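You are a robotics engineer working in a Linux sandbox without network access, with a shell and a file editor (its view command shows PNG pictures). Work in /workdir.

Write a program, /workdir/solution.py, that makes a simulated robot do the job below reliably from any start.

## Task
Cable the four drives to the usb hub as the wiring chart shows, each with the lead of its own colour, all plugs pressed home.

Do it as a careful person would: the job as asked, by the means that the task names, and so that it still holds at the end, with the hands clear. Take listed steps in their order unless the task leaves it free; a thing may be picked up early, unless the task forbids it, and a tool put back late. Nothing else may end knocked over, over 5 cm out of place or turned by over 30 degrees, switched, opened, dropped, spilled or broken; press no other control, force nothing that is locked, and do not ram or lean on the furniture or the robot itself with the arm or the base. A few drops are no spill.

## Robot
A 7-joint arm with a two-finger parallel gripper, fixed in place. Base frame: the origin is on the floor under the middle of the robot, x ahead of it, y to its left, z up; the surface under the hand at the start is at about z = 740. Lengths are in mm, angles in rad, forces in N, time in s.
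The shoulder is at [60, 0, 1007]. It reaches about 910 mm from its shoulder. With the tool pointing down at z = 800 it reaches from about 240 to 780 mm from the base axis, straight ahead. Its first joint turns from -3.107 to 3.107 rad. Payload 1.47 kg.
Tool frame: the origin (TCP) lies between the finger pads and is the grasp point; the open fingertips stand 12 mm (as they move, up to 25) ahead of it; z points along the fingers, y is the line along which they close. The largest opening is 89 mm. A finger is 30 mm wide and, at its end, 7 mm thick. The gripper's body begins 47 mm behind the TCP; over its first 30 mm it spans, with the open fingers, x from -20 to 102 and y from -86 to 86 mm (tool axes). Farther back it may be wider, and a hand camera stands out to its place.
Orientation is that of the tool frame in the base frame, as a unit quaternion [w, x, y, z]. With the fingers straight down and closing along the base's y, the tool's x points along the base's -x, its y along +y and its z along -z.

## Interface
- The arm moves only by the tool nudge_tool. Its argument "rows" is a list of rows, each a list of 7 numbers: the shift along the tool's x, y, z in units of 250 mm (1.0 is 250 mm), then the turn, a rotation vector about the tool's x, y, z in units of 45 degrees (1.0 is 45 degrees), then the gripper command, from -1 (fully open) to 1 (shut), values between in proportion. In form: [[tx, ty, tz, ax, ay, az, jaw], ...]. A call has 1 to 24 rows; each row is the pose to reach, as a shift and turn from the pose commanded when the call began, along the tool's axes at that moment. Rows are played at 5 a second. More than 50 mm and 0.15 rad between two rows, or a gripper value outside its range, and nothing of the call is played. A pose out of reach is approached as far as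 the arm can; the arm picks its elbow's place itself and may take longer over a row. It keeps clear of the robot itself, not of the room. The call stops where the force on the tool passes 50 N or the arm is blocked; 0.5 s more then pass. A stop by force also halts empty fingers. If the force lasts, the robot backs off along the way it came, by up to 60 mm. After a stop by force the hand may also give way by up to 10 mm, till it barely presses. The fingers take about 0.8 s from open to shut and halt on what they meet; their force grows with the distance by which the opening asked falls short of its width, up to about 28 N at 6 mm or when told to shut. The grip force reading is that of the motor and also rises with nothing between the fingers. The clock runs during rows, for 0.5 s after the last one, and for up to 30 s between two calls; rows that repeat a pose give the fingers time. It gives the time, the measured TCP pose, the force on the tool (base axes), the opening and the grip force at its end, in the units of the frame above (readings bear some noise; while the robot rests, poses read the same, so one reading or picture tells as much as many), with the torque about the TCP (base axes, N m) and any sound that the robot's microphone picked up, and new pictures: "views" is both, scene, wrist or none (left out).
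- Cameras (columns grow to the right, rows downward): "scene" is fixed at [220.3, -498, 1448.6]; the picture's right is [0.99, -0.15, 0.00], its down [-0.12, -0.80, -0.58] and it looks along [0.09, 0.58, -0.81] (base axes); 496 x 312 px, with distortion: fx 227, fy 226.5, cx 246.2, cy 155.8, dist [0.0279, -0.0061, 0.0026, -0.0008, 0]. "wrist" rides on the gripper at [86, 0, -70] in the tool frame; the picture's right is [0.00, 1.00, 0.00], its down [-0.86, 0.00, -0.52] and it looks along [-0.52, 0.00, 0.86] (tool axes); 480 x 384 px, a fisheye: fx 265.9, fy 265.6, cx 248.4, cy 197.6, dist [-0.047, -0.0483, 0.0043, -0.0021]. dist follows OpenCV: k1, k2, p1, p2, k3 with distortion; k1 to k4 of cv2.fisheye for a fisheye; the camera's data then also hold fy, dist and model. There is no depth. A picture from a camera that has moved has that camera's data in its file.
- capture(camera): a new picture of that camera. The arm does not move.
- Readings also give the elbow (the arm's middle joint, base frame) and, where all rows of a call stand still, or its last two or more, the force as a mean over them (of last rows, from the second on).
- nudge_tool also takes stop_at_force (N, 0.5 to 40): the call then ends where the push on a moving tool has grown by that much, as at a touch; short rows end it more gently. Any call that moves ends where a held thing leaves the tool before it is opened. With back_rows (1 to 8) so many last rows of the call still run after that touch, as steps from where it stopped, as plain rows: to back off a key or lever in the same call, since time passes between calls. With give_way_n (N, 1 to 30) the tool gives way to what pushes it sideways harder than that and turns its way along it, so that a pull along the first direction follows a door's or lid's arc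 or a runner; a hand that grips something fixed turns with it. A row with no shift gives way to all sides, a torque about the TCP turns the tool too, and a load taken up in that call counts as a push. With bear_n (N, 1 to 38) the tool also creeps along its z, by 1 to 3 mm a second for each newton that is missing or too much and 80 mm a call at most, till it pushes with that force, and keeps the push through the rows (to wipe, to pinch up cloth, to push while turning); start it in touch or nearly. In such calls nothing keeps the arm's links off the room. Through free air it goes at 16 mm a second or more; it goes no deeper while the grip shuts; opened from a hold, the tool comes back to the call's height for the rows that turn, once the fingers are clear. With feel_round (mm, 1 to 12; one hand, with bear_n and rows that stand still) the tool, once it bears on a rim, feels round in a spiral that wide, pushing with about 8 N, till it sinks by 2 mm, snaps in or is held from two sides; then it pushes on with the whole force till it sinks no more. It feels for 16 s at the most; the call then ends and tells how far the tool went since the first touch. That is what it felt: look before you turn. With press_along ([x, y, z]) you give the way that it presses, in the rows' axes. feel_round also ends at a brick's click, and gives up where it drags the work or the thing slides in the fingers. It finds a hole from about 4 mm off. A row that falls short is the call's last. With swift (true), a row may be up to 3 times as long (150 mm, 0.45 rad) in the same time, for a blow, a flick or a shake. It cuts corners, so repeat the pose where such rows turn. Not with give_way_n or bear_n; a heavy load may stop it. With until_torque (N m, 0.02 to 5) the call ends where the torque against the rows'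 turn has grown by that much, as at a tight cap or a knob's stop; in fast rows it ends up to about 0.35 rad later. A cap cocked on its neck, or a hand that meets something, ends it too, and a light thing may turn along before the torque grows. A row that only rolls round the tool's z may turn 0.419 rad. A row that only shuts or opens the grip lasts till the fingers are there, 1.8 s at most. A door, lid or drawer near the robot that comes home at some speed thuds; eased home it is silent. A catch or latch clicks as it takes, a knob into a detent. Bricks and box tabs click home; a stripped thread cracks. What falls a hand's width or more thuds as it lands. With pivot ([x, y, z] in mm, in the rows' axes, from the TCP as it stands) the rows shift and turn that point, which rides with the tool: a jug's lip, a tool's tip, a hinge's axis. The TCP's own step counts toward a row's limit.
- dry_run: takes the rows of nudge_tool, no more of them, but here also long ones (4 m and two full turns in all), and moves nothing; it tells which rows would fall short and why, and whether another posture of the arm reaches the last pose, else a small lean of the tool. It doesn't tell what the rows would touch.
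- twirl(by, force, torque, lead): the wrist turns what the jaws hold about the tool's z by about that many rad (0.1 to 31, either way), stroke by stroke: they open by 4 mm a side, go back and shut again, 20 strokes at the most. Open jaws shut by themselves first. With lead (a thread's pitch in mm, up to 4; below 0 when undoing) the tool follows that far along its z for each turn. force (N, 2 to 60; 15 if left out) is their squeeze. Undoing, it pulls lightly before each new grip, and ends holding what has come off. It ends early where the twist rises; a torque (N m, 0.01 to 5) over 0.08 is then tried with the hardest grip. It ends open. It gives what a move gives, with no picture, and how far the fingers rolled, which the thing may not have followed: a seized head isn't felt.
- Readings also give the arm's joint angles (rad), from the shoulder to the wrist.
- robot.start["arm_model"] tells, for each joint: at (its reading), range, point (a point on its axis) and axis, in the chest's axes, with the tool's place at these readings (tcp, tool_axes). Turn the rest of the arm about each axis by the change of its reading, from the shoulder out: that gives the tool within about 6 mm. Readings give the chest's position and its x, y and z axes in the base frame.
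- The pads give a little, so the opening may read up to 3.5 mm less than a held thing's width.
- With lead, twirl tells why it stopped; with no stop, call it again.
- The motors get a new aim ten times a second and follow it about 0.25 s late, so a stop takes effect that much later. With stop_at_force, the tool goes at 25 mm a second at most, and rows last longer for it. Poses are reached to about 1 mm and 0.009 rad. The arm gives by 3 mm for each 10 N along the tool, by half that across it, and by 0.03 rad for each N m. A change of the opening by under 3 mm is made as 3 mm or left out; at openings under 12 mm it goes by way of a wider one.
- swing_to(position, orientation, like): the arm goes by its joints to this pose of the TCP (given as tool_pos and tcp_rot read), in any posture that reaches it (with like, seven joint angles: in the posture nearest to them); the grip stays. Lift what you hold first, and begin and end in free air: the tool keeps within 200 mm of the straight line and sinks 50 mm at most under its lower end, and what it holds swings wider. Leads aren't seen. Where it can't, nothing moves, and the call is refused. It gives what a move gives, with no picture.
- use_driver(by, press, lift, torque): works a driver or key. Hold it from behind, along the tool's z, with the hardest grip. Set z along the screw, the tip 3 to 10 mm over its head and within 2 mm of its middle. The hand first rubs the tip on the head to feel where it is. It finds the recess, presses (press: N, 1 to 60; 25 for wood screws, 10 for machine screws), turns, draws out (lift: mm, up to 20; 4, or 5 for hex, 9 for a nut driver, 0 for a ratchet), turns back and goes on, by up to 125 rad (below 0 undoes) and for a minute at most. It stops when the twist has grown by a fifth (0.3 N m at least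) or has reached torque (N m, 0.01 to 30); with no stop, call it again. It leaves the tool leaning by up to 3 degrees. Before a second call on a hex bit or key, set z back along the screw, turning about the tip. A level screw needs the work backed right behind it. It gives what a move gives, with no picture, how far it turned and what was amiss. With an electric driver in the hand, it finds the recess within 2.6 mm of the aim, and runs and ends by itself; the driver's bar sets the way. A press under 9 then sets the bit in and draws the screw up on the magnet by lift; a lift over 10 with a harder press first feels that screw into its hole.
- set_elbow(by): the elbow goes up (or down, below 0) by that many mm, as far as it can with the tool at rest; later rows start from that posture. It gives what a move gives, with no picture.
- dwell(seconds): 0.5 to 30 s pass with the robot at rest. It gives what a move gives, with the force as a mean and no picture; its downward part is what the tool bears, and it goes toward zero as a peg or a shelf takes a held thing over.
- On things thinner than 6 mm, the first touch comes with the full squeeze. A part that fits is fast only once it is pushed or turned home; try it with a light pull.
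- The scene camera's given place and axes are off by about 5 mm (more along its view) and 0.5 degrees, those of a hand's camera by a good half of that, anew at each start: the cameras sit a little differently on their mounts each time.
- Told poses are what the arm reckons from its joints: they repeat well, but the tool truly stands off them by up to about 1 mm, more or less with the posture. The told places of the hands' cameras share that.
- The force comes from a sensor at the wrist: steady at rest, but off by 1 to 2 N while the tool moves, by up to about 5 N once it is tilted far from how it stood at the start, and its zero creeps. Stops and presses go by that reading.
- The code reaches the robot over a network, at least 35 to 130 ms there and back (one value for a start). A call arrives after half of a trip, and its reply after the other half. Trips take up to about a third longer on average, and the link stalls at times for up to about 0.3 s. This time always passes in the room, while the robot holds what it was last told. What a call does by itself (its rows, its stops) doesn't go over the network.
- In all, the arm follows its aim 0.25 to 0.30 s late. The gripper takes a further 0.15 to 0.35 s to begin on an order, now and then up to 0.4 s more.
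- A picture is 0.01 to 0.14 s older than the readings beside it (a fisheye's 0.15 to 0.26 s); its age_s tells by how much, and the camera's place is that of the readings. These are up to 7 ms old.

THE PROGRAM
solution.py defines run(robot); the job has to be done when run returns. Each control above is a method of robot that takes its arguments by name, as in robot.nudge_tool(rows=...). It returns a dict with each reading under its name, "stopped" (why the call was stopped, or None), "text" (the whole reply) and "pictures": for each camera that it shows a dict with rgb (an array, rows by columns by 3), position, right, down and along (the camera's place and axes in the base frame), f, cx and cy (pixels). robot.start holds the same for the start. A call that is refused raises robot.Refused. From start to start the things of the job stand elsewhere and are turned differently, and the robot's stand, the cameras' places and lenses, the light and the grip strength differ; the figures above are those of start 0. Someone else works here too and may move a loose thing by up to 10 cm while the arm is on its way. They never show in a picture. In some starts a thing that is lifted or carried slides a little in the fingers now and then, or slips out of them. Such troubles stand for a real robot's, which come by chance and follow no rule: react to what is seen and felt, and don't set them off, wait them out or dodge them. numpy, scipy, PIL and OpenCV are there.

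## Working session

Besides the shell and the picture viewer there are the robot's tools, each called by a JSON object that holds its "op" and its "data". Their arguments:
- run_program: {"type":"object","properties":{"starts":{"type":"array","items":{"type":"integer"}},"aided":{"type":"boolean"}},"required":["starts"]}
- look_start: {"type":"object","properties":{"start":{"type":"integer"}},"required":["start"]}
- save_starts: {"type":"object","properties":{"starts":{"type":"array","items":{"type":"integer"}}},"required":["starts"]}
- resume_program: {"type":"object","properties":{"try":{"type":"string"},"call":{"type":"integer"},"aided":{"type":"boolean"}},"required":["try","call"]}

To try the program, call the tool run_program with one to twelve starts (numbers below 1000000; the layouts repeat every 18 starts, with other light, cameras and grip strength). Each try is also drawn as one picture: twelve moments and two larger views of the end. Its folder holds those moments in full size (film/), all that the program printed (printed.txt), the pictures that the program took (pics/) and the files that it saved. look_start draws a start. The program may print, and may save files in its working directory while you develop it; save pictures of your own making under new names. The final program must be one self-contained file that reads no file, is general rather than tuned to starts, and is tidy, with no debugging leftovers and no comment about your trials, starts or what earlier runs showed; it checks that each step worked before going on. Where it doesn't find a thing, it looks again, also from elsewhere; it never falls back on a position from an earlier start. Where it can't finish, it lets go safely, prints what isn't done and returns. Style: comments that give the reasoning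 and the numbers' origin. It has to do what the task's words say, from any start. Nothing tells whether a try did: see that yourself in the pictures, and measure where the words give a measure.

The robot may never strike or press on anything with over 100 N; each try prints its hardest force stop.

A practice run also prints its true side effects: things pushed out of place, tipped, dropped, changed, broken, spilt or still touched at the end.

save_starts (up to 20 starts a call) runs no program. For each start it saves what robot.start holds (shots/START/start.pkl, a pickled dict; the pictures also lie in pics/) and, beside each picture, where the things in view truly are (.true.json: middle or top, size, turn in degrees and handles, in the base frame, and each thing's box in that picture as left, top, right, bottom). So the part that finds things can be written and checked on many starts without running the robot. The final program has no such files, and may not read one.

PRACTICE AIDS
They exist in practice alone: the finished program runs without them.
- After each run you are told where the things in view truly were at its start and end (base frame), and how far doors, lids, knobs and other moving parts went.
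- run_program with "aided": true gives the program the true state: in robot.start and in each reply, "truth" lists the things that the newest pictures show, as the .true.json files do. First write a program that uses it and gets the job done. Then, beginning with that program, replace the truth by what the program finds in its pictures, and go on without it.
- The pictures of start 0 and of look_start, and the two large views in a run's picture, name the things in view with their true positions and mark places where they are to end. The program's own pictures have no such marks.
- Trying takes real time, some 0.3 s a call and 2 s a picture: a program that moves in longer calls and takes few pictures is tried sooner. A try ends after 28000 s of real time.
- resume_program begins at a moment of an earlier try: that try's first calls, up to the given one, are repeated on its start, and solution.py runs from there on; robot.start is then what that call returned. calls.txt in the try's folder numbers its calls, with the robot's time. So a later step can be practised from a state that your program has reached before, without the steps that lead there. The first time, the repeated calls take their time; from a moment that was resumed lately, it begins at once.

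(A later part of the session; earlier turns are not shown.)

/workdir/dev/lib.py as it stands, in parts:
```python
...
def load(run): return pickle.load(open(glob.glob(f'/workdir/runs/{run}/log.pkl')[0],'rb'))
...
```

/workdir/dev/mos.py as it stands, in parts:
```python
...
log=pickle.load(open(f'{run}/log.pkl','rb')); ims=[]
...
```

```bash
cd /workdir && cat src/d_arm.py src/e_plan.py
```

```text
# ---------------------------------------------------------------- the arm

class Kinematics:
    """The told arm model, for many postures at once. It chooses postures and foresees the way
    between them; the robot's own, finer model then meets the poses."""

    def __init__(self, start):
        model = start["arm_model"]
        chest = Pose(start["chest position"], np.transpose(start["chest axes"]))
        self.rest, self.range = np.array(model["at"]), np.array(model["range"])
        self.points, self.axes = chest.at(model["point"]), unit(model["axis"]) @ chest.R.T
        self.tool = chest @ Pose(model["tcp"], np.transpose(model["tool_axes"]))
        self.shoulder = self.points[0]
        self.crosses = [np.cross(np.eye(3), axis) for axis in self.axes]

    def forward(self, q):
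        """TCP, tool axes, joint points and joint axes for each row of joint angles."""
        R, shift = np.tile(np.eye(3), (len(q), 1, 1)), np.zeros((len(q), 3))
        points, axes = [], []
        for point, axis, cross, angle in zip(self.points, self.axes, self.crosses, (q - self.rest).T):
            points.append(R @ point + shift)
            axes.append(R @ axis)
            angle = angle[:, None, None]
            R = R @ (np.eye(3) + np.sin(angle) * cross + (1 - np.cos(angle)) * (cross @ cross))
            shift = points[-1] - R @ point
        return R @ self.tool.p + shift, R @ self.tool.R, np.stack(points, 1), np.stack(axes, 1)

    def solve(self, p, R, q, rounds=45):
        """Damped least squares from q. The spare joint keeps the elbow up, the wrist unflipped
        and all joints off their ends. Gives the postures and whether each is good."""
        q = np.array(q, float)
        for i in range(rounds):
            now_p, now_R, points, axes = self.forward(q)
            error = np.hstack([(p - now_p) / 300, Rotation.from_matrix(R @ now_R.transpose(0, 2, 1)).as_rotvec()])
            Jt = np.concatenate([np.cross(axes, now_p[:, None] - points) / 300, axes], axis=2)
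            J = Jt.transpose(0, 2, 1)
            wish = 0.8 * (np.clip(q, self.range[:, 0] + 0.45, self.range[:, 1] - 0.45) - q)
            wish = (wish - q * [0, 0, 0.12, 0, 0.08, 0, 0]) * (i < rounds - 8)
            rest = error[..., None] - J @ wish[..., None]
            step = wish + (Jt @ np.linalg.solve(J @ Jt + 2e-3 * np.eye(6), rest))[..., 0]
            q += step * np.minimum(1, 0.35 / (np.abs(step).max(axis=1, keepdims=True) + 1e-9))
        inside = ((q > self.range[:, 0] + 0.15) & (q < self.range[:, 1] - 0.15)).all(axis=1)
        return q, inside & (np.linalg.norm(error, axis=1) < 0.005) & (q[:, 3] > 0.75)   # not stretched

    def postures(self, poses):
        """The best posture for each pose and how awkward it is (inf where there is none)."""
        p, R = np.array([pose.p for pose in poses]), np.array([pose.R for pose in poses])
        bearing = np.arctan2(*(p - self.shoulder).T[1::-1])
        roll = wrap(bearing - np.arctan2(R[:, 0, 1], -R[:, 1, 1]))
        seeds = np.tile([0, 0.1, 0, 2.0, 0, 0.9, 0], (len(p), 1))
        seeds[:, 0], seeds[:, 6] = bearing, roll
        # With the camera toward the robot the last joint is near one end or the other: try both.
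        twice = np.flatnonzero(np.abs(roll) > 2.4)
        other = seeds[twice]
        other[:, 6] -= 2 * np.pi * np.sign(other[:, 6])
        which = np.r_[np.arange(len(p)), twice]
        q, good = self.solve(p[which], R[which], np.vstack([seeds, other]))
        tight = np.abs(np.clip(q, self.range[:, 0] + 0.45, self.range[:, 1] - 0.45) - q).sum(axis=1)
        cost = np.where(good, 0.5 * q[:, 2] ** 2 + 0.3 * q[:, 4] ** 2 + 4 * tight + 3 * np.maximum(1.2 - q[:, 3], 0), np.inf)
        for k, i in enumerate(twice, len(p)):
            if cost[k] < cost[i]:
                q[i], cost[i] = q[k], cost[k]
        return q[:len(p)], cost[:len(p)]

    def stations(self, start, end, slack, depth=3):
        """(pose, posture) pairs after `start` up to `end`, so close together that going by the
        joints keeps the TCP within `slack` of the straight line."""
        between, middle = (start[1] + end[1])[None] / 2, (start[0].p + end[0].p) / 2
        p, R, _, _ = self.forward(between)
        if depth == 0 or np.linalg.norm((p[0] - middle) * [1, 1, 1.5]) < slack:
            return [end]
        q, good = self.solve(middle[None], R, between, rounds=8)
        if not good[0]:
            return [end]
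        halt = (Pose(middle, R[0]), q[0])
        return self.stations(start, halt, slack, depth - 1) + self.stations(halt, end, slack, depth - 1)


class Arm:
    """The robot's controls in base-frame terms, with its newest readings. Rows count from the
    pose last commanded, `aim`, which under load lies well beyond the measured `pose`."""

    def __init__(self, robot):
        self.robot = robot
        self.jaw = -1.0
        self.snapped = False
        self._read(robot.start, None)

    def _read(self, reply, aim):
        w, *xyz = reply["tcp_rot"]
        self.pose = Pose(reply["tool_pos"], Rotation.from_quat([*xyz, w]).as_matrix())
        self.aim = self.pose if aim is None or reply["stopped"] else aim
        self.joints = np.array(reply["joint angles"])
        self.force, self.torque = np.array(reply["force"]), 1000 * np.array(reply["ft_torque"])
        self.gap = reply["finger_gap"]
        self.snapped |= any(word in str(reply.get("heard")) for word in ("snap", "click"))
        return reply["stopped"]

    def follow(self, poses, **options):
        """One row for each pose; gives why the call was stopped, or None."""
        steps = [self.aim.inverse() @ pose for pose in poses]
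        rows = [np.r_[step.p / 250, Rotation.from_matrix(step.R).as_rotvec() / (np.pi / 4), self.jaw].tolist()
                for step in steps]
        return self._read(self.robot.nudge_tool(rows=rows, **options), poses[-1])

    def move(self, goal, step=20.0, **options):
        """A straight move in rows of `step` mm."""
        shift, twist = goal.p - self.aim.p, Rotation.from_matrix(goal.R @ self.aim.R.T).as_rotvec()
        count = int(np.clip(np.ceil(max(np.linalg.norm(shift) / step, np.linalg.norm(twist) / 0.11)), 1, 24))
        return self.follow([Pose(self.aim.p + share * shift, turn(share * twist) @ self.aim.R)
                            for share in np.arange(1, count + 1) / count], **options)

    def shift(self, by, step=20.0, **options):
        return self.move(self.aim.shifted(by), step, **options)

    def reach(self, goal):
        """A short move, with a correction where the joints' friction leaves the tool off the goal."""
        self.move(goal, step=8)
        for _ in range(2):
            if np.linalg.norm(self.pose.p - goal.p) > 0.5:
                self.shift(0.5 * (goal.p - self.pose.p))

    def touch(self, by, step=1.2):
        """Creep till something is felt; gives whether it was."""
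        return bool(self.shift(by, step, stop_at_force=2))

    def push(self, force, free, line):
        """Push down in steps, up to `force` over the reading `free` or till a snap is heard. The
        arm gives sideways too, so each step steers the tool back under the point `line`."""
        for _ in range(14):
            missing = force - (self.force - free)[2]
            if self.snapped or missing < 1.5:
                break
            if self.shift([*np.clip(0.6 * (line - self.pose.p)[:2], -1, 1), -min(4.5, GIVE * missing)], step=1.5):
                break

    def ease(self):
        """Stop pushing."""
        self.move(self.pose, step=8)

    def swing(self, goal, posture):
        x, y, z, w = Rotation.from_matrix(goal.R).as_quat().tolist()
        return self._read(self.robot.swing_to(position=goal.p.tolist(), orientation=[w, x, y, z],
                                              like=posture.tolist()), goal)

    def grip(self, gap):
        self.jaw = float(np.clip(1 - 2 * gap / FULL_GAP, -1, 1))
        return self.follow([self.aim] * 2)


# ---------------------------------------------------------------- planning

class Hold:
    """One way of holding a plug. `tool` is the hand's pose in the plug's axes. `roll` (quarter
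    turns) picks the face that the hand comes from. The fingers lean toward the tip by `lean`
    degrees, and their lowest corner is level with the far face, as the table allows."""

    def __init__(self, lean, camera_ahead, roll):
        self.lean, self.camera_ahead, self.roll = lean, camera_ahead, roll
        self.width, height = (PLUG_THICK, PLUG_WIDTH) if roll % 2 else (PLUG_WIDTH, PLUG_THICK)
        along, rise = FINGER_HALF * np.cos(np.radians(lean)), FINGER_HALF * abs(np.sin(np.radians(lean)))
        # That corner is on the body, and the shell stays free to enter a port.
        back = max(SHELL + 1 + along, 28 - along) if lean >= 0 else 16 + along
        R = leaning(0, lean) if camera_ahead else leaning(np.pi, -lean)
        tips = np.array([-back, 0, rise + TIP_CLEARANCE - height / 2])
        self.tool = Pose(np.zeros(3), turn([roll * np.pi / 2, 0, 0])) @ Pose(tips - FINGER_TIP * R[:, 2], R)
        self.plug = self.tool.inverse()

    def __repr__(self): return f"H({self.lean},{'ahead' if self.camera_ahead else 'behind'},{self.roll})"   # DBG


HOLDS = [Hold(*kind) for kind in itertools.product((-40, -20, 0, 15, 30, 40, 48, 55, 60), (True, False), range(4))]


class Stand:
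    """A pose of the hand, with the arm's posture for it and how risky it is."""

    def __init__(self, pose, posture, cost=0.0):
        self.pose, self.posture, self.cost = pose, posture, cost


def standing(port, way=1):
    """A plug with its tip on a port's mouth; `way` (1 or -1) says which way round."""
    return Pose(port.p, np.column_stack([-UP, way * port.y, way * port.x]))


def stand_off(tool, distance=55):
    """Where the hand comes from to take a plug."""
    return tool.shifted(unit(UP - 2 * tool.z) * distance)


def bend_of(plug):
    """Where the stiff cable can first be taken as bent."""
    return plug.at(PLUG_TAIL - [25, 0, 0])


class Planner:
    """Weighs poses and ways by how near they bring the arm to what is on the bench."""

    def __init__(self, kinematics, bench):
        self.kinematics, self.bench = kinematics, bench
        self.dice = np.random.default_rng(0)

    def _balls(self, postures, gap):
        """The hand's, wrist's and forearm's balls from the TCP, for each posture, and their radii."""
        p, R, joints, _ = self.kinematics.forward(postures)
        hand = hand_balls(gap)
        links = np.stack([joints[:, 5] + share * (joints[:, 3] - joints[:, 5]) for share in (0, 0.3, 0.6, 1)], axis=1)
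        return (np.concatenate([hand[:, :3] @ R.transpose(0, 2, 1), links - p[:, None]], axis=1),
                np.r_[hand[:, 3], 60, 60, 70, 70])

    def _gaps(self, centres, radii):
        """How far balls are from solid things, from the table and from cables."""
        cables = cKDTree(np.vstack(self.bench.cables)).query(centres, distance_upper_bound=70)[0]
        return self.bench.room(centres) - radii, centres[..., 2] - self.bench.table - radii, cables - radii

    def weigh(self, poses, gap):
        """A Stand for each pose; its cost is infinite where the arm cannot be there."""
        postures, cost = self.kinematics.postures(poses)
        offsets, radii = self._balls(postures, gap)
        solid, table, cable = self._gaps(np.array([pose.p for pose in poses])[:, None] + offsets, radii)
        fingers = np.minimum(solid, table + 5)[:, :FINGER_BALLS].min(axis=1)    # they may touch the table
        rest = np.minimum(solid, table)[:, FINGER_BALLS:].min(axis=1)
        cost += 0.3 * np.maximum(4 - fingers, 0) + 0.1 * np.maximum(15 - rest, 0)
        cost += 0.006 * np.maximum(CABLE_RADIUS - cable[:, FINGER_BALLS:], 0).sum(axis=1)
        cost[(fingers < -0.5) | (rest < 5)] = np.inf
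        return [Stand(*entry) for entry in zip(poses, postures, cost)]

    def best(self, poses, gap):
        return min(self.weigh(poses, gap), key=lambda stand: stand.cost)

    def beside(self, stand, pose):
        """The Stand for a pose near that of `stand`."""
        postures, _ = self.kinematics.solve(pose.p[None], pose.R[None], stand.posture[None], rounds=12)
        return Stand(pose, postures[0])

    def grasps(self, plug, colour, holds=HOLDS):
        """{hold: stand} for the holds in which the plug can be taken where it is."""
        holds = [hold for hold in holds if (plug @ hold.tool).z[2] < -0.2 and abs((plug @ hold.tool).y[2]) < 0.75]
        own = Box((-PLUG_LENGTH - 60, -15, -15), (5, 15, 15), plug)
        strays = np.vstack([points[own.distance(points) > 0] if c == colour else points
                            for c, points in enumerate(self.bench.cables)])
        found = {}
        for width in (PLUG_WIDTH, PLUG_THICK):
            kind = [hold for hold in holds if hold.width == width]
            gap = width + GRASP_PLAY
            tools = [self.off_ground(plug @ hold.tool, gap, plug) for hold in kind]
            stands = self.weigh(tools + [stand_off(tool) for tool in tools], gap) if kind else []
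            for hold, stand, before in zip(kind, stands, stands[len(kind):]):
                stand.cost = max(stand.cost, before.cost)
                jaws = Box((-FINGER_HALF, -gap / 2 - 7, -20), (FINGER_HALF, gap / 2 + 7, FINGER_TIP), stand.pose)
                stand.cost += min(0.3 * np.sum(jaws.distance(strays) < CABLE_RADIUS), 4)     # would be pinched too
                raised = stand.pose.p[2] - (plug @ hold.tool).p[2]
                stand.cost += 0.5 * raised
                if np.isfinite(stand.cost) and raised < 6:
                    found[hold] = stand
        return found

    def off_ground(self, tool, gap, plug):
        """The pose, raised as far as is needed to keep the fingers off what lies under the plug."""
        return tool.shifted(UP * max(0, TIP_CLEARANCE - self.headroom(tool, gap, plug)))

    def headroom(self, tool, gap, plug):
        tips = Box((-FINGER_HALF, -gap / 2 - 7, 0), (FINGER_HALF, gap / 2 + 7, FINGER_TIP), tool)
        return tips.corners()[:, 2].min() - self.bench.ground(plug.p)

    def insertions(self, grasps, port):
        """(cost, hold, stand at the port) for the holds that can set the plug into a port, best first."""
        pairs = list(itertools.product(grasps, (1, -1)))
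        tools = [standing(port, way).shifted(-UP * 5) @ hold.tool for hold, way in pairs]
        found = []
        for (hold, _), stand in zip(pairs, self.weigh(tools, PLUG_WIDTH + 6) if pairs else []):
            if stand.pose.z[2] < 0.05 and np.isfinite(stand.cost):
                rolled = abs(stand.posture[6] - grasps[hold].posture[6])         # winds the cable round the hand
                cost = grasps[hold].cost + stand.cost + 0.6 * max(0, rolled - 1.8) + HOLD_COST(hold)
                found.append((cost, hold, Stand(stand.pose.shifted(UP * 5), stand.posture)))
        return sorted(found, key=lambda f: f[0])

    def route(self, start, end, gap, hold=None, anchor=None, pull_cost=1.0):
        """Stands that lead from `start` to `end` over two corners, which are found by trying many.
        A held plug should stay within the cable's reach of `anchor`."""
        postures = np.linspace(start.posture, end.posture, 21)
        axes = self.kinematics.forward(postures)[1]
        offsets, radii = self._balls(postures, gap)
        keep = np.r_[0:FINGER_BALLS:3, FINGER_BALLS:len(radii)]
        offsets, radii = offsets[:, keep], radii[keep]
        if hold:
            offsets = np.concatenate([offsets, hold.plug.at([[-5, 0, 0], PLUG_MIDDLE]) @ axes.transpose(0, 2, 1)], axis=1)
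            radii = np.r_[radii, 8, 9]
        ends = np.array([[*start.pose.p, 0], [*end.pose.p, 20]])        # place, and index of the posture

        def costs(corners):
            knots = np.concatenate([np.broadcast_to(ends[:1], (len(corners), 1, 4)), corners,
                                    np.broadcast_to(ends[1:], (len(corners), 1, 4))], axis=1)
            legs = np.diff(knots, axis=1)
            way = (knots[:, :-1, None] + legs[:, :, None] * np.linspace(0.125, 1, 8)[:, None]).reshape(len(knots), -1, 4)
            strides = np.repeat(np.linalg.norm(legs * [1, 1, 1, 6], axis=2), 8, axis=1) / 8
            turned = np.rint(way[..., 3]).astype(int)
            solid, table, cable = self._gaps(way[:, :, None, :3] + offsets[turned], radii)
            room = np.minimum(solid, table).min(axis=2)
            cost = 0.3 + 0.05 * np.maximum(22 - room, 0) ** 2 + 0.03 * np.maximum(15 - cable, 0).sum(axis=2)
            cost = (cost * strides).sum(axis=1) + 500 * np.maximum(6 - room.min(axis=1), 0)
            if anchor is not None:
                lead = way[..., :3] + (axes @ bend_of(hold.plug))[turned] - anchor
                swept = self._gaps(anchor + lead[:, :, None] * np.array([0.3, 0.5, 0.7, 0.9])[:, None], 0)[2]
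                cost += (0.03 * np.maximum(22 - swept, 0).sum(axis=2) * strides).sum(axis=1)
                span = np.linalg.norm(lead, axis=2)
                cost += pull_cost * np.maximum(span.max(axis=1) - np.maximum(CABLE_REACH, span[:, -1]), 0) ** 2
            return cost, room.min(axis=1)

        straight = np.linspace(*ends, 4)[1:3]
        tries = np.array([straight] + [[[*ends[0, :2], z, 0], [*ends[1, :2], z, 20]]
                                       for z in self.bench.table + np.arange(80, 360, 30)])
        if costs(straight[None])[0][0] > 0.3 * np.linalg.norm((ends[1] - ends[0]) * [1, 1, 1, 6]) + 5:
            for spread in (70, 50, 30, 15):
                tries = np.concatenate([tries, tries[self.dice.integers(len(tries), size=60)]
                                        + self.dice.normal(size=(60, 2, 4)) * spread * [1, 1, 0.7, 0.1]])
                tries[..., 3] = np.sort(np.clip(np.rint(tries[..., 3]), 0, 20))
                tries = tries[np.argsort(costs(tries)[0])[:6]]
        elif np.abs(axes[:, 2, 2].max()) > 0:
            return [end]
        for corners, room in zip(tries, costs(tries)[1]):
            turned = corners[:, 3].astype(int)
            solved, good = self.kinematics.solve(corners[:, :3], axes[turned], postures[turned], rounds=16)
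            if good.all() and room > 0:
                DBG('  route', self.bench.site.local(corners[:, :3]).round().tolist(), turned, round(room), costs(corners[None])[0].round())
                return [Stand(Pose(p, R), q) for p, R, q in zip(corners[:, :3], axes[turned], solved)] + [end]
        raise Trouble("no free way was found for the arm")

    def staging(self, colour, carry, ports, anchor):
        """Where to lay a plug down so that it can then be taken for one of `ports`: (cost, hold, stand).
        `carry` are the grasps that can take it now."""
        site = self.bench.site
        others = cKDTree(np.vstack([points for c, points in enumerate(self.bench.cables) if c != colour])[:, :2])
        places = []
        for x, y, heading in itertools.product(range(-240, 241, 20), range(-40, 221, 20), np.radians(range(0, 360, 30))):
            if abs(x) >= 120:                       # beside the hub and the drives, where the leads lay
                plug = plug_at(site.at([x, y, PLUG_THICK / 2]), heading_of(site.x) + heading)
                reach = bend_of(plug) - anchor
                kink = abs(wrap(heading_of(plug.x) - heading_of(reach)))         # it would spring back from that
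                slack = CABLE_REACH - np.linalg.norm(reach)
                if slack > 0 and kink < 1.4:
                    crowd = max(0, 40 - others.query(plug.at(PLUG_MIDDLE)[:2])[0])
                    places.append((0.08 * crowd + kink ** 2 + 0.01 * abs(slack - 30), plug))
        places.sort(key=lambda place: place[0])
        found = []
        for cost, plug in places[:120:3]:
            if self.bench.room(plug.at([[0, 0, 0], PLUG_TAIL])).min() < 25:
                continue
            holds = [hold for hold in carry if abs(hold.lean) <= 48]
            stands = self.weigh([plug @ Pose(np.zeros(3), turn([-hold.roll * np.pi / 2, 0, 0])).shifted(UP * 3.5 * (hold.roll % 2))
                                 @ hold.tool for hold in holds], PLUG_WIDTH + GRASP_PLAY) if holds else []
            laying = [(carry[hold].cost + stand.cost + 0.4 * abs(stand.posture[6] - carry[hold].posture[6])
                       + 0.01 * abs(hold.lean), hold, stand) for hold, stand in zip(holds, stands) if np.isfinite(stand.cost)]
            if laying:
                grasps = self.grasps(plug, colour)
                later = [way[0] for port in ports for way in self.insertions(grasps, port)[:1]]
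                if later:
                    now, hold, stand = min(laying, key=lambda entry: entry[0])
                    found.append((cost + now + min(later), hold, stand))
            if len(found) >= 10:
                break
        return min(found, key=lambda f: f[0], default=None)


def HOLD_COST(hold):
    return 0.02 * abs(hold.lean - 55) + (0 if hold.camera_ahead else 1.0)
```

```bash
cd /workdir && cat src/f_job.py; cat dev/build.sh dev/s1.py dev/devtail.py dev/lib.py dev/resume.py
```

```text
# ---------------------------------------------------------------- the job

class Job:
    def __init__(self, robot):
        self.robot, self.arm, self.kinematics = robot, Arm(robot), Kinematics(robot.start)
        self.mount = np.zeros(7)
        self.bench = self.planner = None

    # -- moving and looking

    def here(self):
        return Stand(self.arm.pose, self.arm.joints)

    def swing(self, stand, slack=12):
        for pose, posture in self.kinematics.stations((self.arm.pose, self.arm.joints), (stand.pose, stand.posture), slack):
            if self.arm.swing(pose, posture):
                raise Trouble("the arm was stopped on its way")

    def travel(self, stand, **carrying):
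        for halt in self.planner.route(self.here(), stand, self.arm.gap, **carrying):
            self.swing(halt)

    def picture(self):
        view = View(self.robot.capture(camera="wrist")["pictures"]["wrist"], self.mount)
        if self.bench and self.bench.chart:
            self.bench.shade(view, self.arm.pose, self.arm.gap)
        return view

    def look(self, place, heading, lean):
        """A picture from about `place` (site axes), with the tool's heading and lean in degrees."""
        site = self.bench.site
        changes = list(itertools.product((0, -50, 50), (0, -50, -100, 50), (0, 50), (0, -35, 35)))
        poses = []
        for *shift, turned in changes:
            R = leaning(heading_of(site.x) + np.radians(heading + turned), lean)
            poses.append(Pose(site.at(np.add(place, shift)) - R @ CAMERA_AT, R))
        stands = self.planner.weigh(poses, FULL_GAP)
        costs = [stand.cost + 0.01 * np.abs(change).sum() for stand, change in zip(stands, changes)]
        if not np.isfinite(min(costs)):
            raise Trouble("a place to look from is out of reach")
        self.travel(stands[np.argmin(costs)])
        if self.arm.gap < FULL_GAP - 5:
            self.arm.grip(FULL_GAP)                 # open fingers hide least
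        return self.picture()

    # -- getting to know the bench

    def set_rows(self, rows):
        self.bench = Bench(rows)
        self.planner = Planner(self.kinematics, self.bench)

    def find_bench(self):
        scene = View(self.robot.start["pictures"]["scene"])
        score, bank = find_bank(scene, Pose.flat([200, 0, TABLE_Z + DRIVE_SIZE[2]], 0), 650, range(-180, 0, 15))
        if score < 0.3:
            raise Trouble("the drives were not seen")
        self.set_rows({"hub": Pose(bank.at([0, -110, HUB_SIZE[2] - DRIVE_SIZE[2]]), bank.R), "bank": bank})
        overview = self.look((0, 70, 340), 90, 20)
        _, bank = find_bank(overview, bank, 60, range(-20, 21, 4))
        _, hub = find_hub(overview, self.bench.rows["hub"], 60, range(-24, 25, 3))
        bank_score, bank = find_ports(overview, bank, range(4), 20, range(-12, 13))
        hub_score, hub = find_ports(overview, hub, range(4), 5, range(-3, 4))
        DBG('scores', score, bank_score, hub_score)
        self.set_rows({"hub": hub, "bank": bank})
        chart_views = [self.look((x, 130, 400), 90, 55) for x in (70, -70)]
        views = [overview, self.look((0, 50, 270), 180, 25), self.look((-150, 50, 210), 180, -20),
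                 self.look((150, 50, 210), 0, -20), self.look((0, 50, 270), 0, 25)]
        rise = self.feel_hub_top() - hub.p[2]
        self.mount, rows, miss = calibrate(views, {name: row.shifted(UP * rise) for name, row in self.bench.rows.items()})
        DBG('calibrated', self.mount, miss, 'rise', rise)
        for view in chart_views:
            view.remount(self.mount)
        self.set_rows(rows)
        self.bench.read_drives(overview)
        self.bench.chart, self.bench.port_of["hub"] = read_chart(chart_views, rows["bank"])

    def feel_hub_top(self):
        """Its height by a light touch, which is surer than the pictures' depth."""
        hub = self.bench.rows["hub"]
        self.arm.grip(PLUG_WIDTH)
        self.travel(self.planner.best([Pose(hub.at([0, -15, FINGER_TIP + 12]), leaning(heading_of(hub.x) + turned, 0))
                                       for turned in (0.5, 1.0, 1.5)], PLUG_WIDTH))
        if not self.arm.touch(-UP * 24):
            raise Trouble("the hub's top was not felt")
        top = self.arm.pose.p[2] - FINGER_TIP
        self.arm.shift(UP * 30)
        return top

    def survey(self):
        """Look at the whole bench from six places and note where everything is now."""
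        places = [(-220, 0, 300), (-160, 190, 300), (0, 150, 380), (160, 190, 300), (220, 0, 300), (0, -20, 380)]
        first = int(np.argmin(np.linalg.norm(self.bench.site.at(places) - self.arm.pose.p, axis=1)))
        views = [self.look(place, 90, 30 if place[1] < 100 else 15) for place in places[first:] + places[:first]]
        self.bench.update(views)
        DBG_SURVEY(self, views)

    # -- handling a plug

    def take(self, plug, colour, hold, stand):
        """Grip a plug about in the given hold and lift it a little. Gives its pose in the hand."""
        gap = hold.width + GRASP_PLAY
        self.arm.grip(gap)
        self.travel(self.planner.beside(stand, stand_off(stand.pose)))
        views = []
        for distance in (30, 12, 0):                # nearer pictures tell more, and the hand may push the cable
            views.append(self.picture())
            plug = self.sight_plug(views[-2:], plug, colour)
            tool = self.planner.off_ground(plug @ hold.tool, gap, plug)
            if distance:
                self.arm.move(stand_off(tool, distance), step=10)
        if self.arm.move(tool.shifted(UP * 1.5), step=4, stop_at_force=6):
            DBG('  met', self.arm.pose.p - tool.p)
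            if np.linalg.norm(self.arm.pose.p - tool.p) > 3.5:
                raise Trouble(f"the hand met something over the {COLOURS[colour]} plug")
            tool = self.arm.pose.shifted(UP * TIP_CLEARANCE)
        elif self.planner.headroom(tool, gap, plug) < 2:
            # Touching the table tells just how deep the plug will sit in the fingers.
            self.arm.touch(tool.p - UP * 6 - self.arm.aim.p)
            DBG('  touched', self.arm.pose.p - tool.p, self.arm.force)
            rise = UP * np.clip(self.planner.headroom(self.arm.pose, gap, plug), -2, 2)
            tool, plug = tool.shifted(rise), plug.shifted(rise)
        self.arm.reach(tool)
        DBG_SHOT()
        self.arm.grip(0)
        held = self.arm.pose.inverse() @ plug
        pitch = np.arcsin(np.cross(hold.plug.x, held.x)[1])
        held = Pose(held.p * [1, 0, 1], turn([0, pitch, 0]) @ hold.plug.R)      # the pads centre and square it
        DBG('  gripped', self.arm.gap, self.arm.pose.p - tool.p, self.arm.force, held.p - hold.plug.p)
        self.bench.cables[colour] = np.zeros((0, 3))
        self.arm.shift(unit(2 * UP - tool.z) * 30, step=10)
        self.check_grip(hold)
        DBG_SHOT()
        return held

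    def sight_plug(self, views, plug, colour):
        seen, overlaps = self.bench.settle(PlugFit(views, colour, plug.at(PLUG_MIDDLE)), plug)
        DBG('  close', np.round(overlaps, 2).tolist(), plug.local(seen.p), DBG_PLUG(seen, colour))
        if np.mean(overlaps) < 0.55 or np.linalg.norm(seen.p - plug.p) > 12:
            raise Trouble(f"the {COLOURS[colour]} plug was not where it had been seen")
        return seen if seen.z @ plug.z > 0 else Pose(seen.p, seen.R * [1, -1, -1])

    def check_grip(self, hold):
        if not hold.width - 3.5 < self.arm.gap < hold.width + 1.5:      # the pads give
            raise Trouble(f"the fingers are {self.arm.gap:.0f} mm apart, so they hold no plug")

    def lay_down(self, colour, hold, stand, **tether):
        self.travel(Stand(stand.pose.shifted(UP * 25), stand.posture), hold=hold, **tether)
        self.check_grip(hold)
        self.arm.touch(-UP * 30, step=3)
        self.arm.shift(UP * 1.5)
        self.arm.grip(hold.width + GRASP_PLAY)

    def insert(self, colour, name, hold, held, stand, **tether):
        """Set the held plug into its port, so deep that it stays."""
        port = self.bench.port(colour, name)
        tool = stand.pose @ hold.plug @ held.inverse()
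        self.travel(self.planner.beside(stand, tool.shifted(UP * 35)), hold=hold, **tether)
        self.check_grip(hold)
        view = self.picture()
        score, place = peak(port_map(view, port, 4, 0.25), 0.25)
        DBG('  port seen', round(score, 2), place, 'held', DBG_PLUG(self.arm.pose @ held, colour))
        self.arm.snapped = False
        for offset in ((0, 0), (2.5, 0), (-2.5, 0), (0, 2.5), (0, -2.5), (5, 0), (-5, 0)):
            aim = tool.shifted(port.R @ [*offset, 0])
            if self.arm.move(aim.shifted(UP * 7), step=5, stop_at_force=10):
                raise Trouble("the hand met something over the port")
            self.arm.reach(aim.shifted(UP * 3.5))
            self.check_grip(hold)
            free, free_torque = self.arm.force, self.arm.torque
            self.arm.touch(-UP * 12)
            touched = self.arm.pose.p
            self.arm.push(12, free, touched)
            sink = touched[2] - self.arm.pose.p[2]
            DBG('  peck', offset, 'touch', (touched - aim.p) @ port.R, 'sink', round(sink, 1), (self.arm.force - free) @ port.R, self.arm.snapped, 'lever', round((np.cross(self.arm.pose.R @ held.p, self.arm.force - free) - self.arm.torque + free_torque) @ port.y / (self.arm.force - free)[2], 1))
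            if self.arm.snapped or sink > 0.8:
                self.arm.push(22, free, touched)
                sink = touched[2] - self.arm.pose.p[2]
                DBG_SHOT()
                DBG('  pushed', round(sink, 1), (self.arm.force - free) @ port.R, self.arm.snapped, DBG_PLUG(self.arm.pose @ held, colour))
            self.arm.ease()
            if self.arm.snapped or sink > 2.2:
                return
        raise Trouble(f"the {COLOURS[colour]} plug did not enter its port")

    def press(self, colour, name):
        """Let go of a plug that stands in its port and, unless it has snapped home, press on its
        shoulders with the fingers' lowest corner, as the grip alone would slip."""
        port = self.bench.port(colour, name)
        self.arm.grip(PLUG_WIDTH + 3)
        if not self.arm.snapped:
            R = self.arm.aim.R
            corner = R @ [-np.sign(R[2, 0]) * FINGER_HALF, 0, FINGER_TIP]
            above = Pose(port.p + UP * (SHELL + BODY) - corner, R)
            # First in, then up: so the plug stays between the fingers and cannot topple.
            self.arm.move(above.shifted(-UP * 20), step=6)
            self.arm.reach(above)
            self.arm.grip(8)
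            DBG_SHOT()
            free = self.arm.force
            self.arm.touch(-UP * 13)
            touched = port.local(self.arm.pose.p + corner)
            if touched[2] > BODY - 1.5:
                self.arm.push(42, free, above.p)
            DBG('  pressed', touched, port.local(self.arm.pose.p + corner), (self.arm.force - free) @ port.R, self.arm.snapped)
            self.arm.move(self.arm.pose.shifted(UP * 3), step=8)
            self.arm.grip(PLUG_WIDTH + 3)
        if not self.arm.snapped:
            raise Trouble(f"the {COLOURS[colour]} plug did not snap home")
        self.bench.seated.add((colour, name))

    def withdraw(self):
        """Back out the way the hand points."""
        stopped = self.arm.shift(-self.arm.pose.z * 70, step=5, stop_at_force=6)
        DBG('  withdrawn', stopped and stopped[:60])

    # -- choosing what to do

    def tether(self, plug, colour):
        """Where the lead's other end is, and how much it matters not to pull at it."""
        for c, name in self.bench.seated:
            if c == colour:
                return dict(anchor=bend_of(standing(self.bench.port(c, name))) - UP * SHELL, pull_cost=1.0)
        others = [other for other in self.bench.plugs[colour] if other is not plug]
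        return dict(anchor=bend_of(others[0] if others else plug), pull_cost=0.02)

    def drawback(self, plug, colour, name):
        """What speaks against plugging this end into this row now."""
        bench = self.bench
        if any(c == colour for c, _ in bench.seated):
            return -5                               # finish a lead before the next one lands on it
        others = [other for other in bench.plugs[colour] if other is not plug]
        if not others:
            return 6
        port = bench.port(colour, name).p
        landing = np.array([*port[:2], bench.table]) + unit((others[0].at(PLUG_MIDDLE) - port) * [1, 1, 0]) * 205
        cost = 0.06 * max(0, 55 - bench.room(landing + UP * 30)) + 0.05 * max(0, -70 - bench.site.local(landing)[1])
        cost += 0.01 * np.linalg.norm(landing - others[0].at(PLUG_MIDDLE))
        for c in range(4):
            if (c, "hub") in bench.seated and crossing(port, landing, bench.port(c, "hub").p, bench.port(c, "bank").p):
                cost += 4
        return cost + ORDER[colour]

    def advance(self):
        choices = []
        for colour, plugs in enumerate(self.bench.plugs):
            for plug in plugs[:2]:
                grasps = self.planner.grasps(plug, colour)
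                for name in self.bench.rows:
                    if grasps and (colour, name) not in self.bench.seated:
                        ways = self.planner.insertions(grasps, self.bench.port(colour, name))
                        indirect = min(stand.cost for stand in grasps.values()) + 3
                        way = ways[0] if ways and ways[0][0] < indirect + 3 else None
                        choices.append((self.drawback(plug, colour, name) + (way[0] if way else indirect), colour, name, plug, grasps, way))
        choices.sort(key=lambda choice: choice[0])
        DBG('choices', [(round(c[0], 1), COLOURS[c[1]][0] + c[2][0], round(self.bench.site.local(c[3].p)[1]), c[5] and c[5][1]) for c in choices[:5]])
        for _, colour, name, plug, grasps, way in choices:
            tether = self.tether(plug, colour)
            if way:
                _, hold, stand = way
                held = self.take(plug, colour, hold, grasps[hold])
                self.insert(colour, name, hold, held, stand, **tether)
                self.press(colour, name)
                return
            staging = self.planner.staging(colour, grasps, [self.bench.port(colour, name)], tether["anchor"])
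            if staging:
                cost, hold, stand = staging
                DBG('  staging', round(cost, 1), hold, self.bench.site.local((stand.pose @ hold.plug).p), (stand.pose @ hold.plug).x @ self.bench.site.R)
                self.take(plug, colour, hold, grasps[hold])
                self.lay_down(colour, hold, stand, **tether)
                return
        raise Trouble("no way")

    def work(self):
        self.find_bench()
        troubles = 0
        for _ in range(14):
            try:
                self.survey()
                if len(self.bench.seated) == 8 or troubles >= 2:
                    break
                self.advance()
            except (Trouble, self.robot.Refused) as trouble:
                DBG('TROUBLE', trouble)
                DBG_SHOT()
                troubles += 1
                self.arm.grip(28)
            self.withdraw()
        print('seated', len(self.bench.seated))


def run(robot):
    Job(robot).work()
#!/bin/bash
# dev/build.sh [extra.py]: dev build with logging;  dev/build.sh final: clean build
cd /workdir
if [ "$1" = final ]; then cat src/*.py | grep -v 'DBG' > solution.py; else cat src/*.py $1 dev/devtail.py > solution.py; fi
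python3 -m py_compile solution.py && wc -l solution.py

ORDER=[0,0,0,0]


# ---- dev only
import pickle, time, traceback
np.set_printoptions(precision=1, suppress=True, linewidth=200, legacy='1.25') if np.__version__[0]=='2' else np.set_printoptions(precision=1, suppress=True, linewidth=200)
LOG = []; STATES = []; TRUTH = []
def DBG(*a): print(f'[{SPY.n}]', *a, file=OUT, flush=True)
def DBG2(*a): pass
def DBG_SHOT(): SPY.capture(camera='wrist')
def DBG_PLUG(plug, c):
    T = [t for n, r in LOG[-6:] for t in r.get('truth') or [] if t['name'] == COLOURS[c] + ' usb plug']; m = plug.at([-22, 0, 0])
    s = f"dip{np.degrees(np.arcsin(-plug.x[2])):.0f} roll{np.degrees(np.arcsin(plug.y[2])):.0f}"
    if not T: return s
    t = min(T, key=lambda t: np.linalg.norm(t['centre'] - m))
    return f"err{(m - t['centre']) @ plug.R} tdip{90 - t['tilt']} " + s
def DBG_SURVEY(job, views):
    b = job.bench; STATES.append((SPY.n, len(LOG), job.mount, {k: (r.p, r.R) for k, r in b.rows.items()}, (b.chart.pose.p, b.chart.pose.R), set(b.seated)))
    DBG('SURVEY t', SPY.last['clock'], 'hub', b.rows['hub'].at([0, HUB_MIDDLE, 0]), round(np.degrees(heading_of(b.rows['hub'].x)), 1), 'bank', b.rows['bank'].at([0, BANK_MIDDLE, 0]), sorted(COLOURS[c][0] + n[0] for c, n in b.seated))
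    for c in range(4):
        if b.plugs[c]: DBG('   ', COLOURS[c][0], ' | '.join(f"{b.site.local(p.at(PLUG_MIDDLE)).round()} h{np.degrees(heading_of(p.x @ b.site.R)):.0f} {DBG_PLUG(p, c)}" for p in b.plugs[c]))
class Spy:
    def __init__(s, robot): s.r = robot; s.start = robot.start; s.Refused = robot.Refused; s.last = robot.start; s.n = 0
    def __getattr__(s, name):
        def call(**kw):
            r = getattr(s.r, name)(**kw); s.n += 1
            if 'tool_pos' in r: s.last = r
            if name == 'capture':
                LOG.append((str(s.n), dict(r, **{k: s.last[k] for k in ('tool_pos', 'tcp_rot', 'finger_gap', 'joint angles')})))
            else:
                TRACE.write(f"{s.n} {name[:5]} t={r.get('clock')} p={r.get('tool_pos')} F={r.get('force')} T={r.get('ft_torque')} gap={r.get('finger_gap')} q={np.round(r.get('joint angles',0),1).tolist()} {r.get('heard') or ''} {(r['stopped'] or '')[:70]}\n"); TRACE.flush()
            return r
        return call
_run = run
def run(robot):
    global SPY, TRACE, OUT
    pickle.dump(dict(robot.start), open('start.pkl', 'wb')); TRACE = open('trace.txt', 'w'); OUT = open('dbg.txt', 'w'); SPY = Spy(robot); t = time.time()
    try: _run(SPY)
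    except Exception: DBG(traceback.format_exc()); print('CRASH')
    finally:
        pickle.dump(LOG, open('log.pkl', 'wb')); pickle.dump(STATES, open('states.pkl', 'wb')); TRACE.close(); print('real', round(time.time() - t), 'cpu', round(time.process_time()))
import glob,pickle,time,sys
for f in sorted(glob.glob('/workdir/src/*.py')): exec(compile(open(f).read(),f,'exec'))
np.set_printoptions(precision=1,suppress=True,linewidth=200,legacy='1.25')
def load(run): return pickle.load(open(glob.glob(f'/workdir/runs/{run}/log.pkl')[0],'rb'))
def draw_box(im,v,b,col,sc=1):
    c=b.corners()
    for i in range(8):
        for k in (1,2,4):
            if not i&k:
                p=v.project(np.linspace(c[i],c[i|k],12)); p=p[p[:,0]>-500]
                if len(p)>1: cv2.polylines(im,[(((p+.5)*sc-.5)*16).astype(np.int32)],False,col,1,cv2.LINE_AA,4)
def big(v,sc): return cv2.resize(np.ascontiguousarray(v.rgb[:,:,::-1]),None,fx=sc,fy=sc,interpolation=cv2.INTER_CUBIC)
def mosaic(ims,cols):
    h=max(i.shape[0] for i in ims); w=max(i.shape[1] for i in ims)
    out=np.zeros((h*((len(ims)+cols-1)//cols),w*cols,3),np.uint8)
    for k,i in enumerate(ims): out[k//cols*h:k//cols*h+i.shape[0],k%cols*w:k%cols*w+i.shape[1]]=i
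    cv2.imwrite('/workdir/v/m.png',out)
def things(L):
    T={}
    for n,r in L:
        for t in r.get('truth',[]): T[t['name']]=t
    return T
def tpose(t): return Pose.flat([*t['centre'][:2],740],np.radians(t['yaw']))
VERB=False
def DBG(*a):
    if VERB: print(*a)
def toolpose(r): w,*xyz=r['tcp_rot']; return Pose(r['tool_pos'],Rotation.from_quat([*xyz,w]).as_matrix())
def perr(plug,truth,c):
    T=[t for t in truth if t['name']==COLOURS[c]+' usb plug']; m=plug.at([-22,0,0])
    t=min(T,key=lambda t:np.linalg.norm(t['centre']-m))
    return f"{COLOURS[c][0]} d{m-t['centre']} yaw{(np.degrees(heading_of(plug.y))-t['yaw']+90)%180-90:.0f} dip{np.degrees(np.arcsin(-plug.x[2])):.0f}/{90-t['tilt']} roll{np.degrees(np.arcsin(plug.y[2])):.0f}"
def DBG2(*a): DBG(*a)
def state(run,call):
    S=[s for s in pickle.load(open(f'/workdir/runs/{run}/states.pkl','rb')) if s[0]<=call][-1]
    b=Bench({k:Pose(*v) for k,v in S[3].items()}); b.chart=Box((-240,-85,-10),(180,245,0),Pose(*S[4])); b.seated=set(S[5]); b.port_of={'hub':[2,0,3,1],'bank':[0,1,2,3]}
    return b,S[2],S[1]
def mkview(b,mount,r):
    v=View(r['pictures']['wrist'],mount); b.shade(v,toolpose(r),r['finger_gap']); return v

def restore(robot, run, call, jaw):
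    import pickle
    st = pickle.load(open(f"/workdir/shots/{int(run.split('start')[1]) % 18}/start.pkl", 'rb'))
    try: st = pickle.load(open(f'/workdir/runs/{run}/start.pkl', 'rb'))
    except Exception: pass
    robot.start = dict(robot.start); robot.start.setdefault('arm_model', st['arm_model'])
    job = Job(robot); job.arm.jaw = jaw
    S = [s for s in pickle.load(open(f'/workdir/runs/{run}/states.pkl', 'rb')) if s[0] <= call][-1]
    job.mount = S[2]; job.set_rows({k: Pose(*v) for k, v in S[3].items()}); b = job.bench
    b.chart = Box((-240, -85, -10), (180, 245, 0), Pose(*S[4])); b.seated = S[5]; b.port_of = {'hub': [2, 0, 3, 1], 'bank': [0, 1, 2, 3]}
    return job
def TRUE(tag, c, near):
    T = [t for t in SPY.capture(camera='wrist')['truth'] if t['name'] == COLOURS[c] + ' usb plug']
    t = min(T, key=lambda t: np.linalg.norm(t['centre'] - near.p)); print(tag, near.local(t['centre']) - [0, 0, 22], 'tilt', t['tilt'], 'yaw', t['yaw'], SPY.last['force'], SPY.last['finger_gap'])
```

View /workdir/start0/pics/000_scene.png

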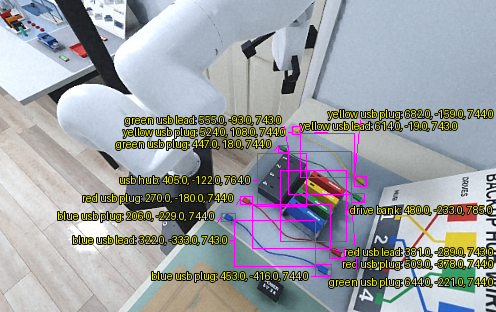

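```bash
cd /workdir && ls runs | tail -20; ls runs/015_start3; cat runs/015_start3/dbg.txt
```

```text
006_start4
007_start4
008_start4
009_start4
010_start4
011_start1
011_start11
011_start17
012_start17
012_start4
013_start4
014_start17
015_start0
015_start1
015_start11
015_start2
015_start3
015_start5
015_start6
015_start8
calls.txt
dbg.txt
film
film.png
log.pkl
pics
printed.txt
solution.py
start.pkl
states.pkl
trace.txt
[2] scores 0.789233386516571 0.7779648303985596 0.7079725861549377
[24]   route [[-4.0, -16.0, 122.0], [4.0, -7.0, 103.0]] [ 9 20] 12 [85.]
[29] calibrated [  1.7   0.2   4.4 -10.    1.3   5.4  -5.9] 0.362795197384429 rise 0.7000000000000455
[29] chart [[0.5899999737739563, 0.7799999713897705, 0.8399999737739563, 0.5099999904632568], [0.800000011920929, 0.7099999785423279, 0.7099999785423279, 0.5299999713897705], [0.7200000286102295, 0.5199999809265137, 0.6600000262260437, 0.7799999713897705], [0.46000000834465027, 0.9399999976158142, 0.6299999952316284, 0.550000011920929]] [616.8 584.  809.8] [0.4 0.3 0.9]
[45]   row hub [(2, [0.4, -0.1]), (2, [3.4, -0.5]), (2, [1.4, -1.7]), (2, [-0.5, 0.6])] 14
[45]   row bank [(0, [-0.1, -0.5]), (0, [2.0, 0.3]), (0, [0.8, -1.4]), (0, [0.9, -0.7]), (0, [-1.6, -0.1]), (0, [-0.3, 0.5])] 22
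[45] SURVEY t 56.7 hub [328.2 403.4 788.7] -51.2 bank [460.3 460.8 830.7] []
[45]     r [188. -47.   9.] h-85 err[-0.  -1.8  5.9] tdip0 dip-3 roll-13 | [163. 262.   4.] h94 err[-1.1 -1.8  1.2] tdip0 dip-0 roll0
[45]     y [-166.  215.    4.] h98 err[-0.8 -0.1  1.2] tdip0 dip-0 roll0 | [-124.  -93.    4.] h-83 err[ 0.9 -0.3  1.2] tdip0 dip-0 roll0
[45]     g [-108.  226.    4.] h94 err[-1.2 -0.7  1.2] tdip0 dip-0 roll0
[45]     b [236. -42.  10.] h-94 err[-0.1 -0.4  6.9] tdip0 dip3 roll0 | [264. 267.   4.] h84 err[-0.3 -1.5  1.2] tdip0 dip-0 roll0
[45] choices [(0.2, 'bb', 288, H(55,ahead,0)), (0.6, 'bh', 288, H(55,ahead,0)), (1.5, 'bb', -64, H(48,ahead,0)), (2.5, 'yb', -115, H(15,ahead,0)), (2.9, 'yh', -115, H(15,behind,0))]
[51]   close [0.92] [-0.2  2.6  0. ] err[-0.5  0.7  1.2] tdip0 dip-0 roll0
[53]   close [0.92, 0.92] [-0.   0.1  0. ] err[-0.5  0.8  1.2] tdip0 dip-0 roll0
[55]   close [0.92, 0.9] [0.3 0.  0. ] err[-0.2  0.9  1.2] tdip0 dip-0 roll0
[57]   touched [-0.4 -0.2 -0.9] [-0.4 -0.1  1. ]
[60]   gripped 16.1 [-0.2 -0.2  0.3] [-0.2  0.4  0.5] [-0.1 -0.   0.4]
[62]   route [[180.0, 217.0, 131.0], [137.0, 183.0, 147.0]] [10 13] 21 [87.]
[68]   port seen 0.94 [-1.6  0.6  0. ] held err[-0.7  0.5  0.4] tdip89 dip90 roll-0
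[75]   peck (0, 0) touch [ 0.5  0.7 -0.6] sink 2.0 [-0.5 -2.7 10.9] False lever 11.1
[78]   pushed 9.3 [-0.2 -5.  15.6] True err[-0.  -0.1 -0.4] tdip87 dip89 roll-0
[81]   withdrawn None
[98]   row hub [(2, [-1.5, 1.9]), (2, [-0.1, 0.0]), (2, [-0.0, -0.4]), (2, [-0.9, 0.4])] 14
[98]   row bank [(0, [-1.8, 1.0]), (0, [-1.6, 2.2]), (0, [-0.5, -0.3]), (0, [-1.1, -0.2]), (0, [0.6, -1.1]), (0, [-1.1, 0.2])] 18
[98] SURVEY t 120.5 hub [328.1 403.9 788.7] -51.1 bank [460.1 461.6 830.7] ['bb']
[98]     r [164. 261.   4.] h94 err[-1.1 -1.4  1.2] tdip0 dip-0 roll0 | [189. -48.  10.] h-85 err[-0.3  0.   6.5] tdip0 dip-3 roll3
[98]     y [-165.  215.    4.] h98 err[-0.9  0.8  1.2] tdip0 dip-0 roll0 | [-124.  -94.    4.] h-83 err[ 1.3 -0.9  1.2] tdip0 dip-0 roll0
[98]     g [-108.  226.    4.] h94 err[-1.2  0.   1.2] tdip0 dip-0 roll0
[98]     b [232. -24.  17.] h-72 err[-3.1 -0.9  5.3] tdip29 dip25 roll-4
[98] choices [(-4.5, 'bh', -43, H(55,ahead,0)), (2.5, 'yb', -115, H(15,ahead,0)), (2.9, 'yh', -115, H(15,behind,0)), (2.9, 'yb', 236, H(48,ahead,0)), (3.4, 'rh', 283, H(15,behind,0))]
[99]   route [[95.0, 56.0, 231.0], [144.0, 17.0, 181.0]] [ 9 13] 68 [101.]
[103]   close [0.92] [ 5.5  1.4 -7.9] err[ 0.5 -0.1 -9.8] tdip29 dip8 roll-1
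[105]   close [0.78, 0.8] [-2.5  1.3 13.4] err[1.7 1.8 2.5] tdip0 dip-12 roll3
[105] TROUBLE the blue plug was not where it had been seen
[108]   withdrawn None
[108]   route [[255.0, -23.0, 178.0], [260.0, -44.0, 199.0]] [12 18] 62 [95.]
[127]   row hub [(2, [-0.9, 1.5]), (2, [-0.7, 0.2]), (2, [0.4, 1.5]), (2, [1.6, -0.3])] 14
[127]   row bank [(0, [-1.0, 1.7]), (0, [-0.7, 0.1]), (0, [-0.8, 1.7]), (0, [1.3, -0.7]), (0, [1.1, 0.1]), (0, [-1.7, 1.0])] 18
[127] SURVEY t 161.6 hub [328.5 404.5 788.7] -50.9 bank [460.6 461.9 830.7] ['bb']
[127]     r [164. 259.   9.] h94 err[-2.1 -1.5  5.9] tdip0 dip-2 roll-3 | [189. -49.   9.] h-85 err[-0.1 -0.2  5.5] tdip0 dip-3 roll2
[127]     y [-123.  -93.    4.] h-82 err[ 0.4 -0.5  1.2] tdip0 dip-0 roll0 | [-164.  215.    4.] h99 err[-0.5 -0.1  1.2] tdip0 dip-0 roll0
[127]     g [-107.  226.    4.] h95 err[-0.8 -0.8  1.2] tdip0 dip-0 roll0 | [-87. -85.   4.] h-86 err[ 0.6 -1.3  1.2] tdip0 dip-0 roll0
[127]     b [231. -26.  13.] h-68 err[-1.6 -0.6  5.5] tdip15 dip9 roll-2
[127] choices [(-4.3, 'bh', -45, H(55,ahead,0)), (2.6, 'yb', -115, H(15,ahead,0)), (2.9, 'yh', -115, H(15,behind,0)), (2.9, 'yb', 236, H(48,ahead,0)), (3.3, 'gh', 247, H(48,ahead,0))]
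[128]   route [[179.0, 88.0, 168.0], [198.0, 51.0, 127.0]] [ 7 13] 34 [70.]
[132]   close [0.92] [  2.4   1.  -12.3] err[ 0.3 -0.4 -8.7] tdip4 dip-4 roll1
[132] TROUBLE the blue plug was not where it had been seen
[135]   withdrawn None
[153]   row hub [(2, [-0.6, 0.8]), (2, [-0.1, -0.2]), (2, [-0.4, -2.0]), (2, [-0.1, -0.8])] 14
[153]   row bank [(0, [-1.0, 0.9]), (0, [-0.0, -0.6]), (0, [-2.2, -2.4]), (0, [1.5, -1.5]), (0, [-0.3, -1.1]), (0, [-0.9, -0.1])] 18
[153] SURVEY t 199.1 hub [327.9 404.1 788.7] -51.1 bank [460.1 461.5 830.7] ['bb']
[153]     r [163. 262.   4.] h94 err[-1.1 -1.7  1.2] tdip0 dip-0 roll0 | [189. -47.   9.] h-85 err[-0.2 -0.4  6.1] tdip0 dip-3 roll-2
[153]     y [-123.  -93.    7.] h-81 err[ 0.8 -1.   3.3] tdip0 dip-6 roll-7 | [-165.  214.    4.] h99 err[-1.4  0.1  1.2] tdip0 dip-0 roll0
[153]     g [-108.  225.    4.] h95 err[-1.7 -0.5  1.2] tdip0 dip-0 roll0
[153]     b [232. -25.  13.] h-69 err[-1.9 -0.8  5.4] tdip16 dip10 roll-3
```

```bash
cd /workdir && cat dev/mos.py dev/fake.py dev/t7.py; python3 - <<'E'
import pickle
L=pickle.load(open('runs/015_start3/log.pkl','rb'))
print([n for n,r in L])
E
python3 dev/mos.py runs/015_start3 51,53,55,59,62,68,78,103,105 1 3
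```

```text
import sys,pickle,cv2,numpy as np
run=sys.argv[1]; names=sys.argv[2].split(','); sc=float(sys.argv[3]) if len(sys.argv)>3 else 1; cols=int(sys.argv[4]) if len(sys.argv)>4 else 2
crop=[int(v) for v in sys.argv[5].split(',')] if len(sys.argv)>5 else None
log=pickle.load(open(f'{run}/log.pkl','rb')); ims=[]
for n,r in log:
    if n in names or names==['all']:
        for c,p in r['pictures'].items():
            im=np.ascontiguousarray(p['rgb'][:,:,::-1])
            if crop: im=im[crop[1]:crop[3],crop[0]:crop[2]]
            im=cv2.resize(im,None,fx=sc,fy=sc,interpolation=cv2.INTER_CUBIC); cv2.putText(im,str(n),(5,20),0,0.6,(0,0,255),2); ims.append(im)
h=max(i.shape[0] for i in ims); w=max(i.shape[1] for i in ims)
out=np.zeros((h*((len(ims)+cols-1)//cols),w*cols,3),np.uint8)
for k,i in enumerate(ims): out[k//cols*h:k//cols*h+i.shape[0],k%cols*w:k%cols*w+i.shape[1]]=i
cv2.imwrite('/workdir/v/m.png',out)
# smoke test: replays a survey, then runs advance() against a kinematic dummy
exec(open('/workdir/dev/lib.py').read()); exec(open('/workdir/dev/s1.py').read())
run_,call=sys.argv[1],int(sys.argv[2]); L=load(run_); b,mount,k=state(run_,call); VERB=False
t=time.time(); b.update([mkview(b,mount,r) for n,r in L[k-6:k]]); print('update',time.time()-t); VERB=True
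st=pickle.load(open(f"shots/{int(run_.split('start')[1])%18}/start.pkl",'rb'))
class R: start=st
j=Job(R); j.bench=b; j.planner=Planner(j.kinematics,b)
for c in range(4): print(COLOURS[c],[(b.site.local(p.at(PLUG_MIDDLE)).round(),perr(p,[t for n,r in L[k-6:k] for t in r['truth']],c)) for p in b.plugs[c]])
def stop(*a,**k): print('take',a[1:3],time.time()-t); sys.exit()
j.take=stop; t=time.time(); j.advance()
exec(open('/workdir/dev/lib.py').read())
ims=[]
for run,items in (('012_start4',[(57,3),(116,3),(235,3),(302,1),(376,1)]),('012_start17',[(58,3),(135,3),(273,3),(49,3),(49,1)])):
    L=dict(load(run))
    for n,c in items:
        b,mount,_=state(run,n); r=L[str(n)]; v=mkview(b,mount,r)
        T=[np.array(t['centre']) for t in r['truth'] if t['name']==COLOURS[c]+' usb plug' and t['tilt']>20]
        t=min(T,key=lambda t:np.linalg.norm(t-r['tool_pos'])); u,w=v.project(t).astype(int); h=int(35/v.pixel_size(t))
        cut=lambda im: cv2.resize(cv2.getRectSubPix(im,(2*h,2*h),(u+.5,w+.5)),(280,280),interpolation=cv2.INTER_NEAREST)
        ims.append(np.vstack([cut(np.ascontiguousarray(v.rgb[:,:,::-1])),cut(np.uint8(np.dstack([v.paint[...,c]]*2+[v.cable[...,c]])*255))]))
        print(run,n,v.rgb[w-1:w+2,u-1:u+2].mean((0,1)),np.median(v.rgb[w-h:w+h,u-h:u+h],axis=(0,1)))
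mosaic(ims,5)
['2', '7', '9', '14', '17', '20', '23', '33', '36', '38', '40', '42', '45', '51', '53', '55', '59', '62', '68', '78', '85', '88', '91', '94', '96', '98', '103', '105', '106', '115', '118', '121', '123', '125', '127', '132', '133', '141', '144', '147', '149', '151', '153']
```

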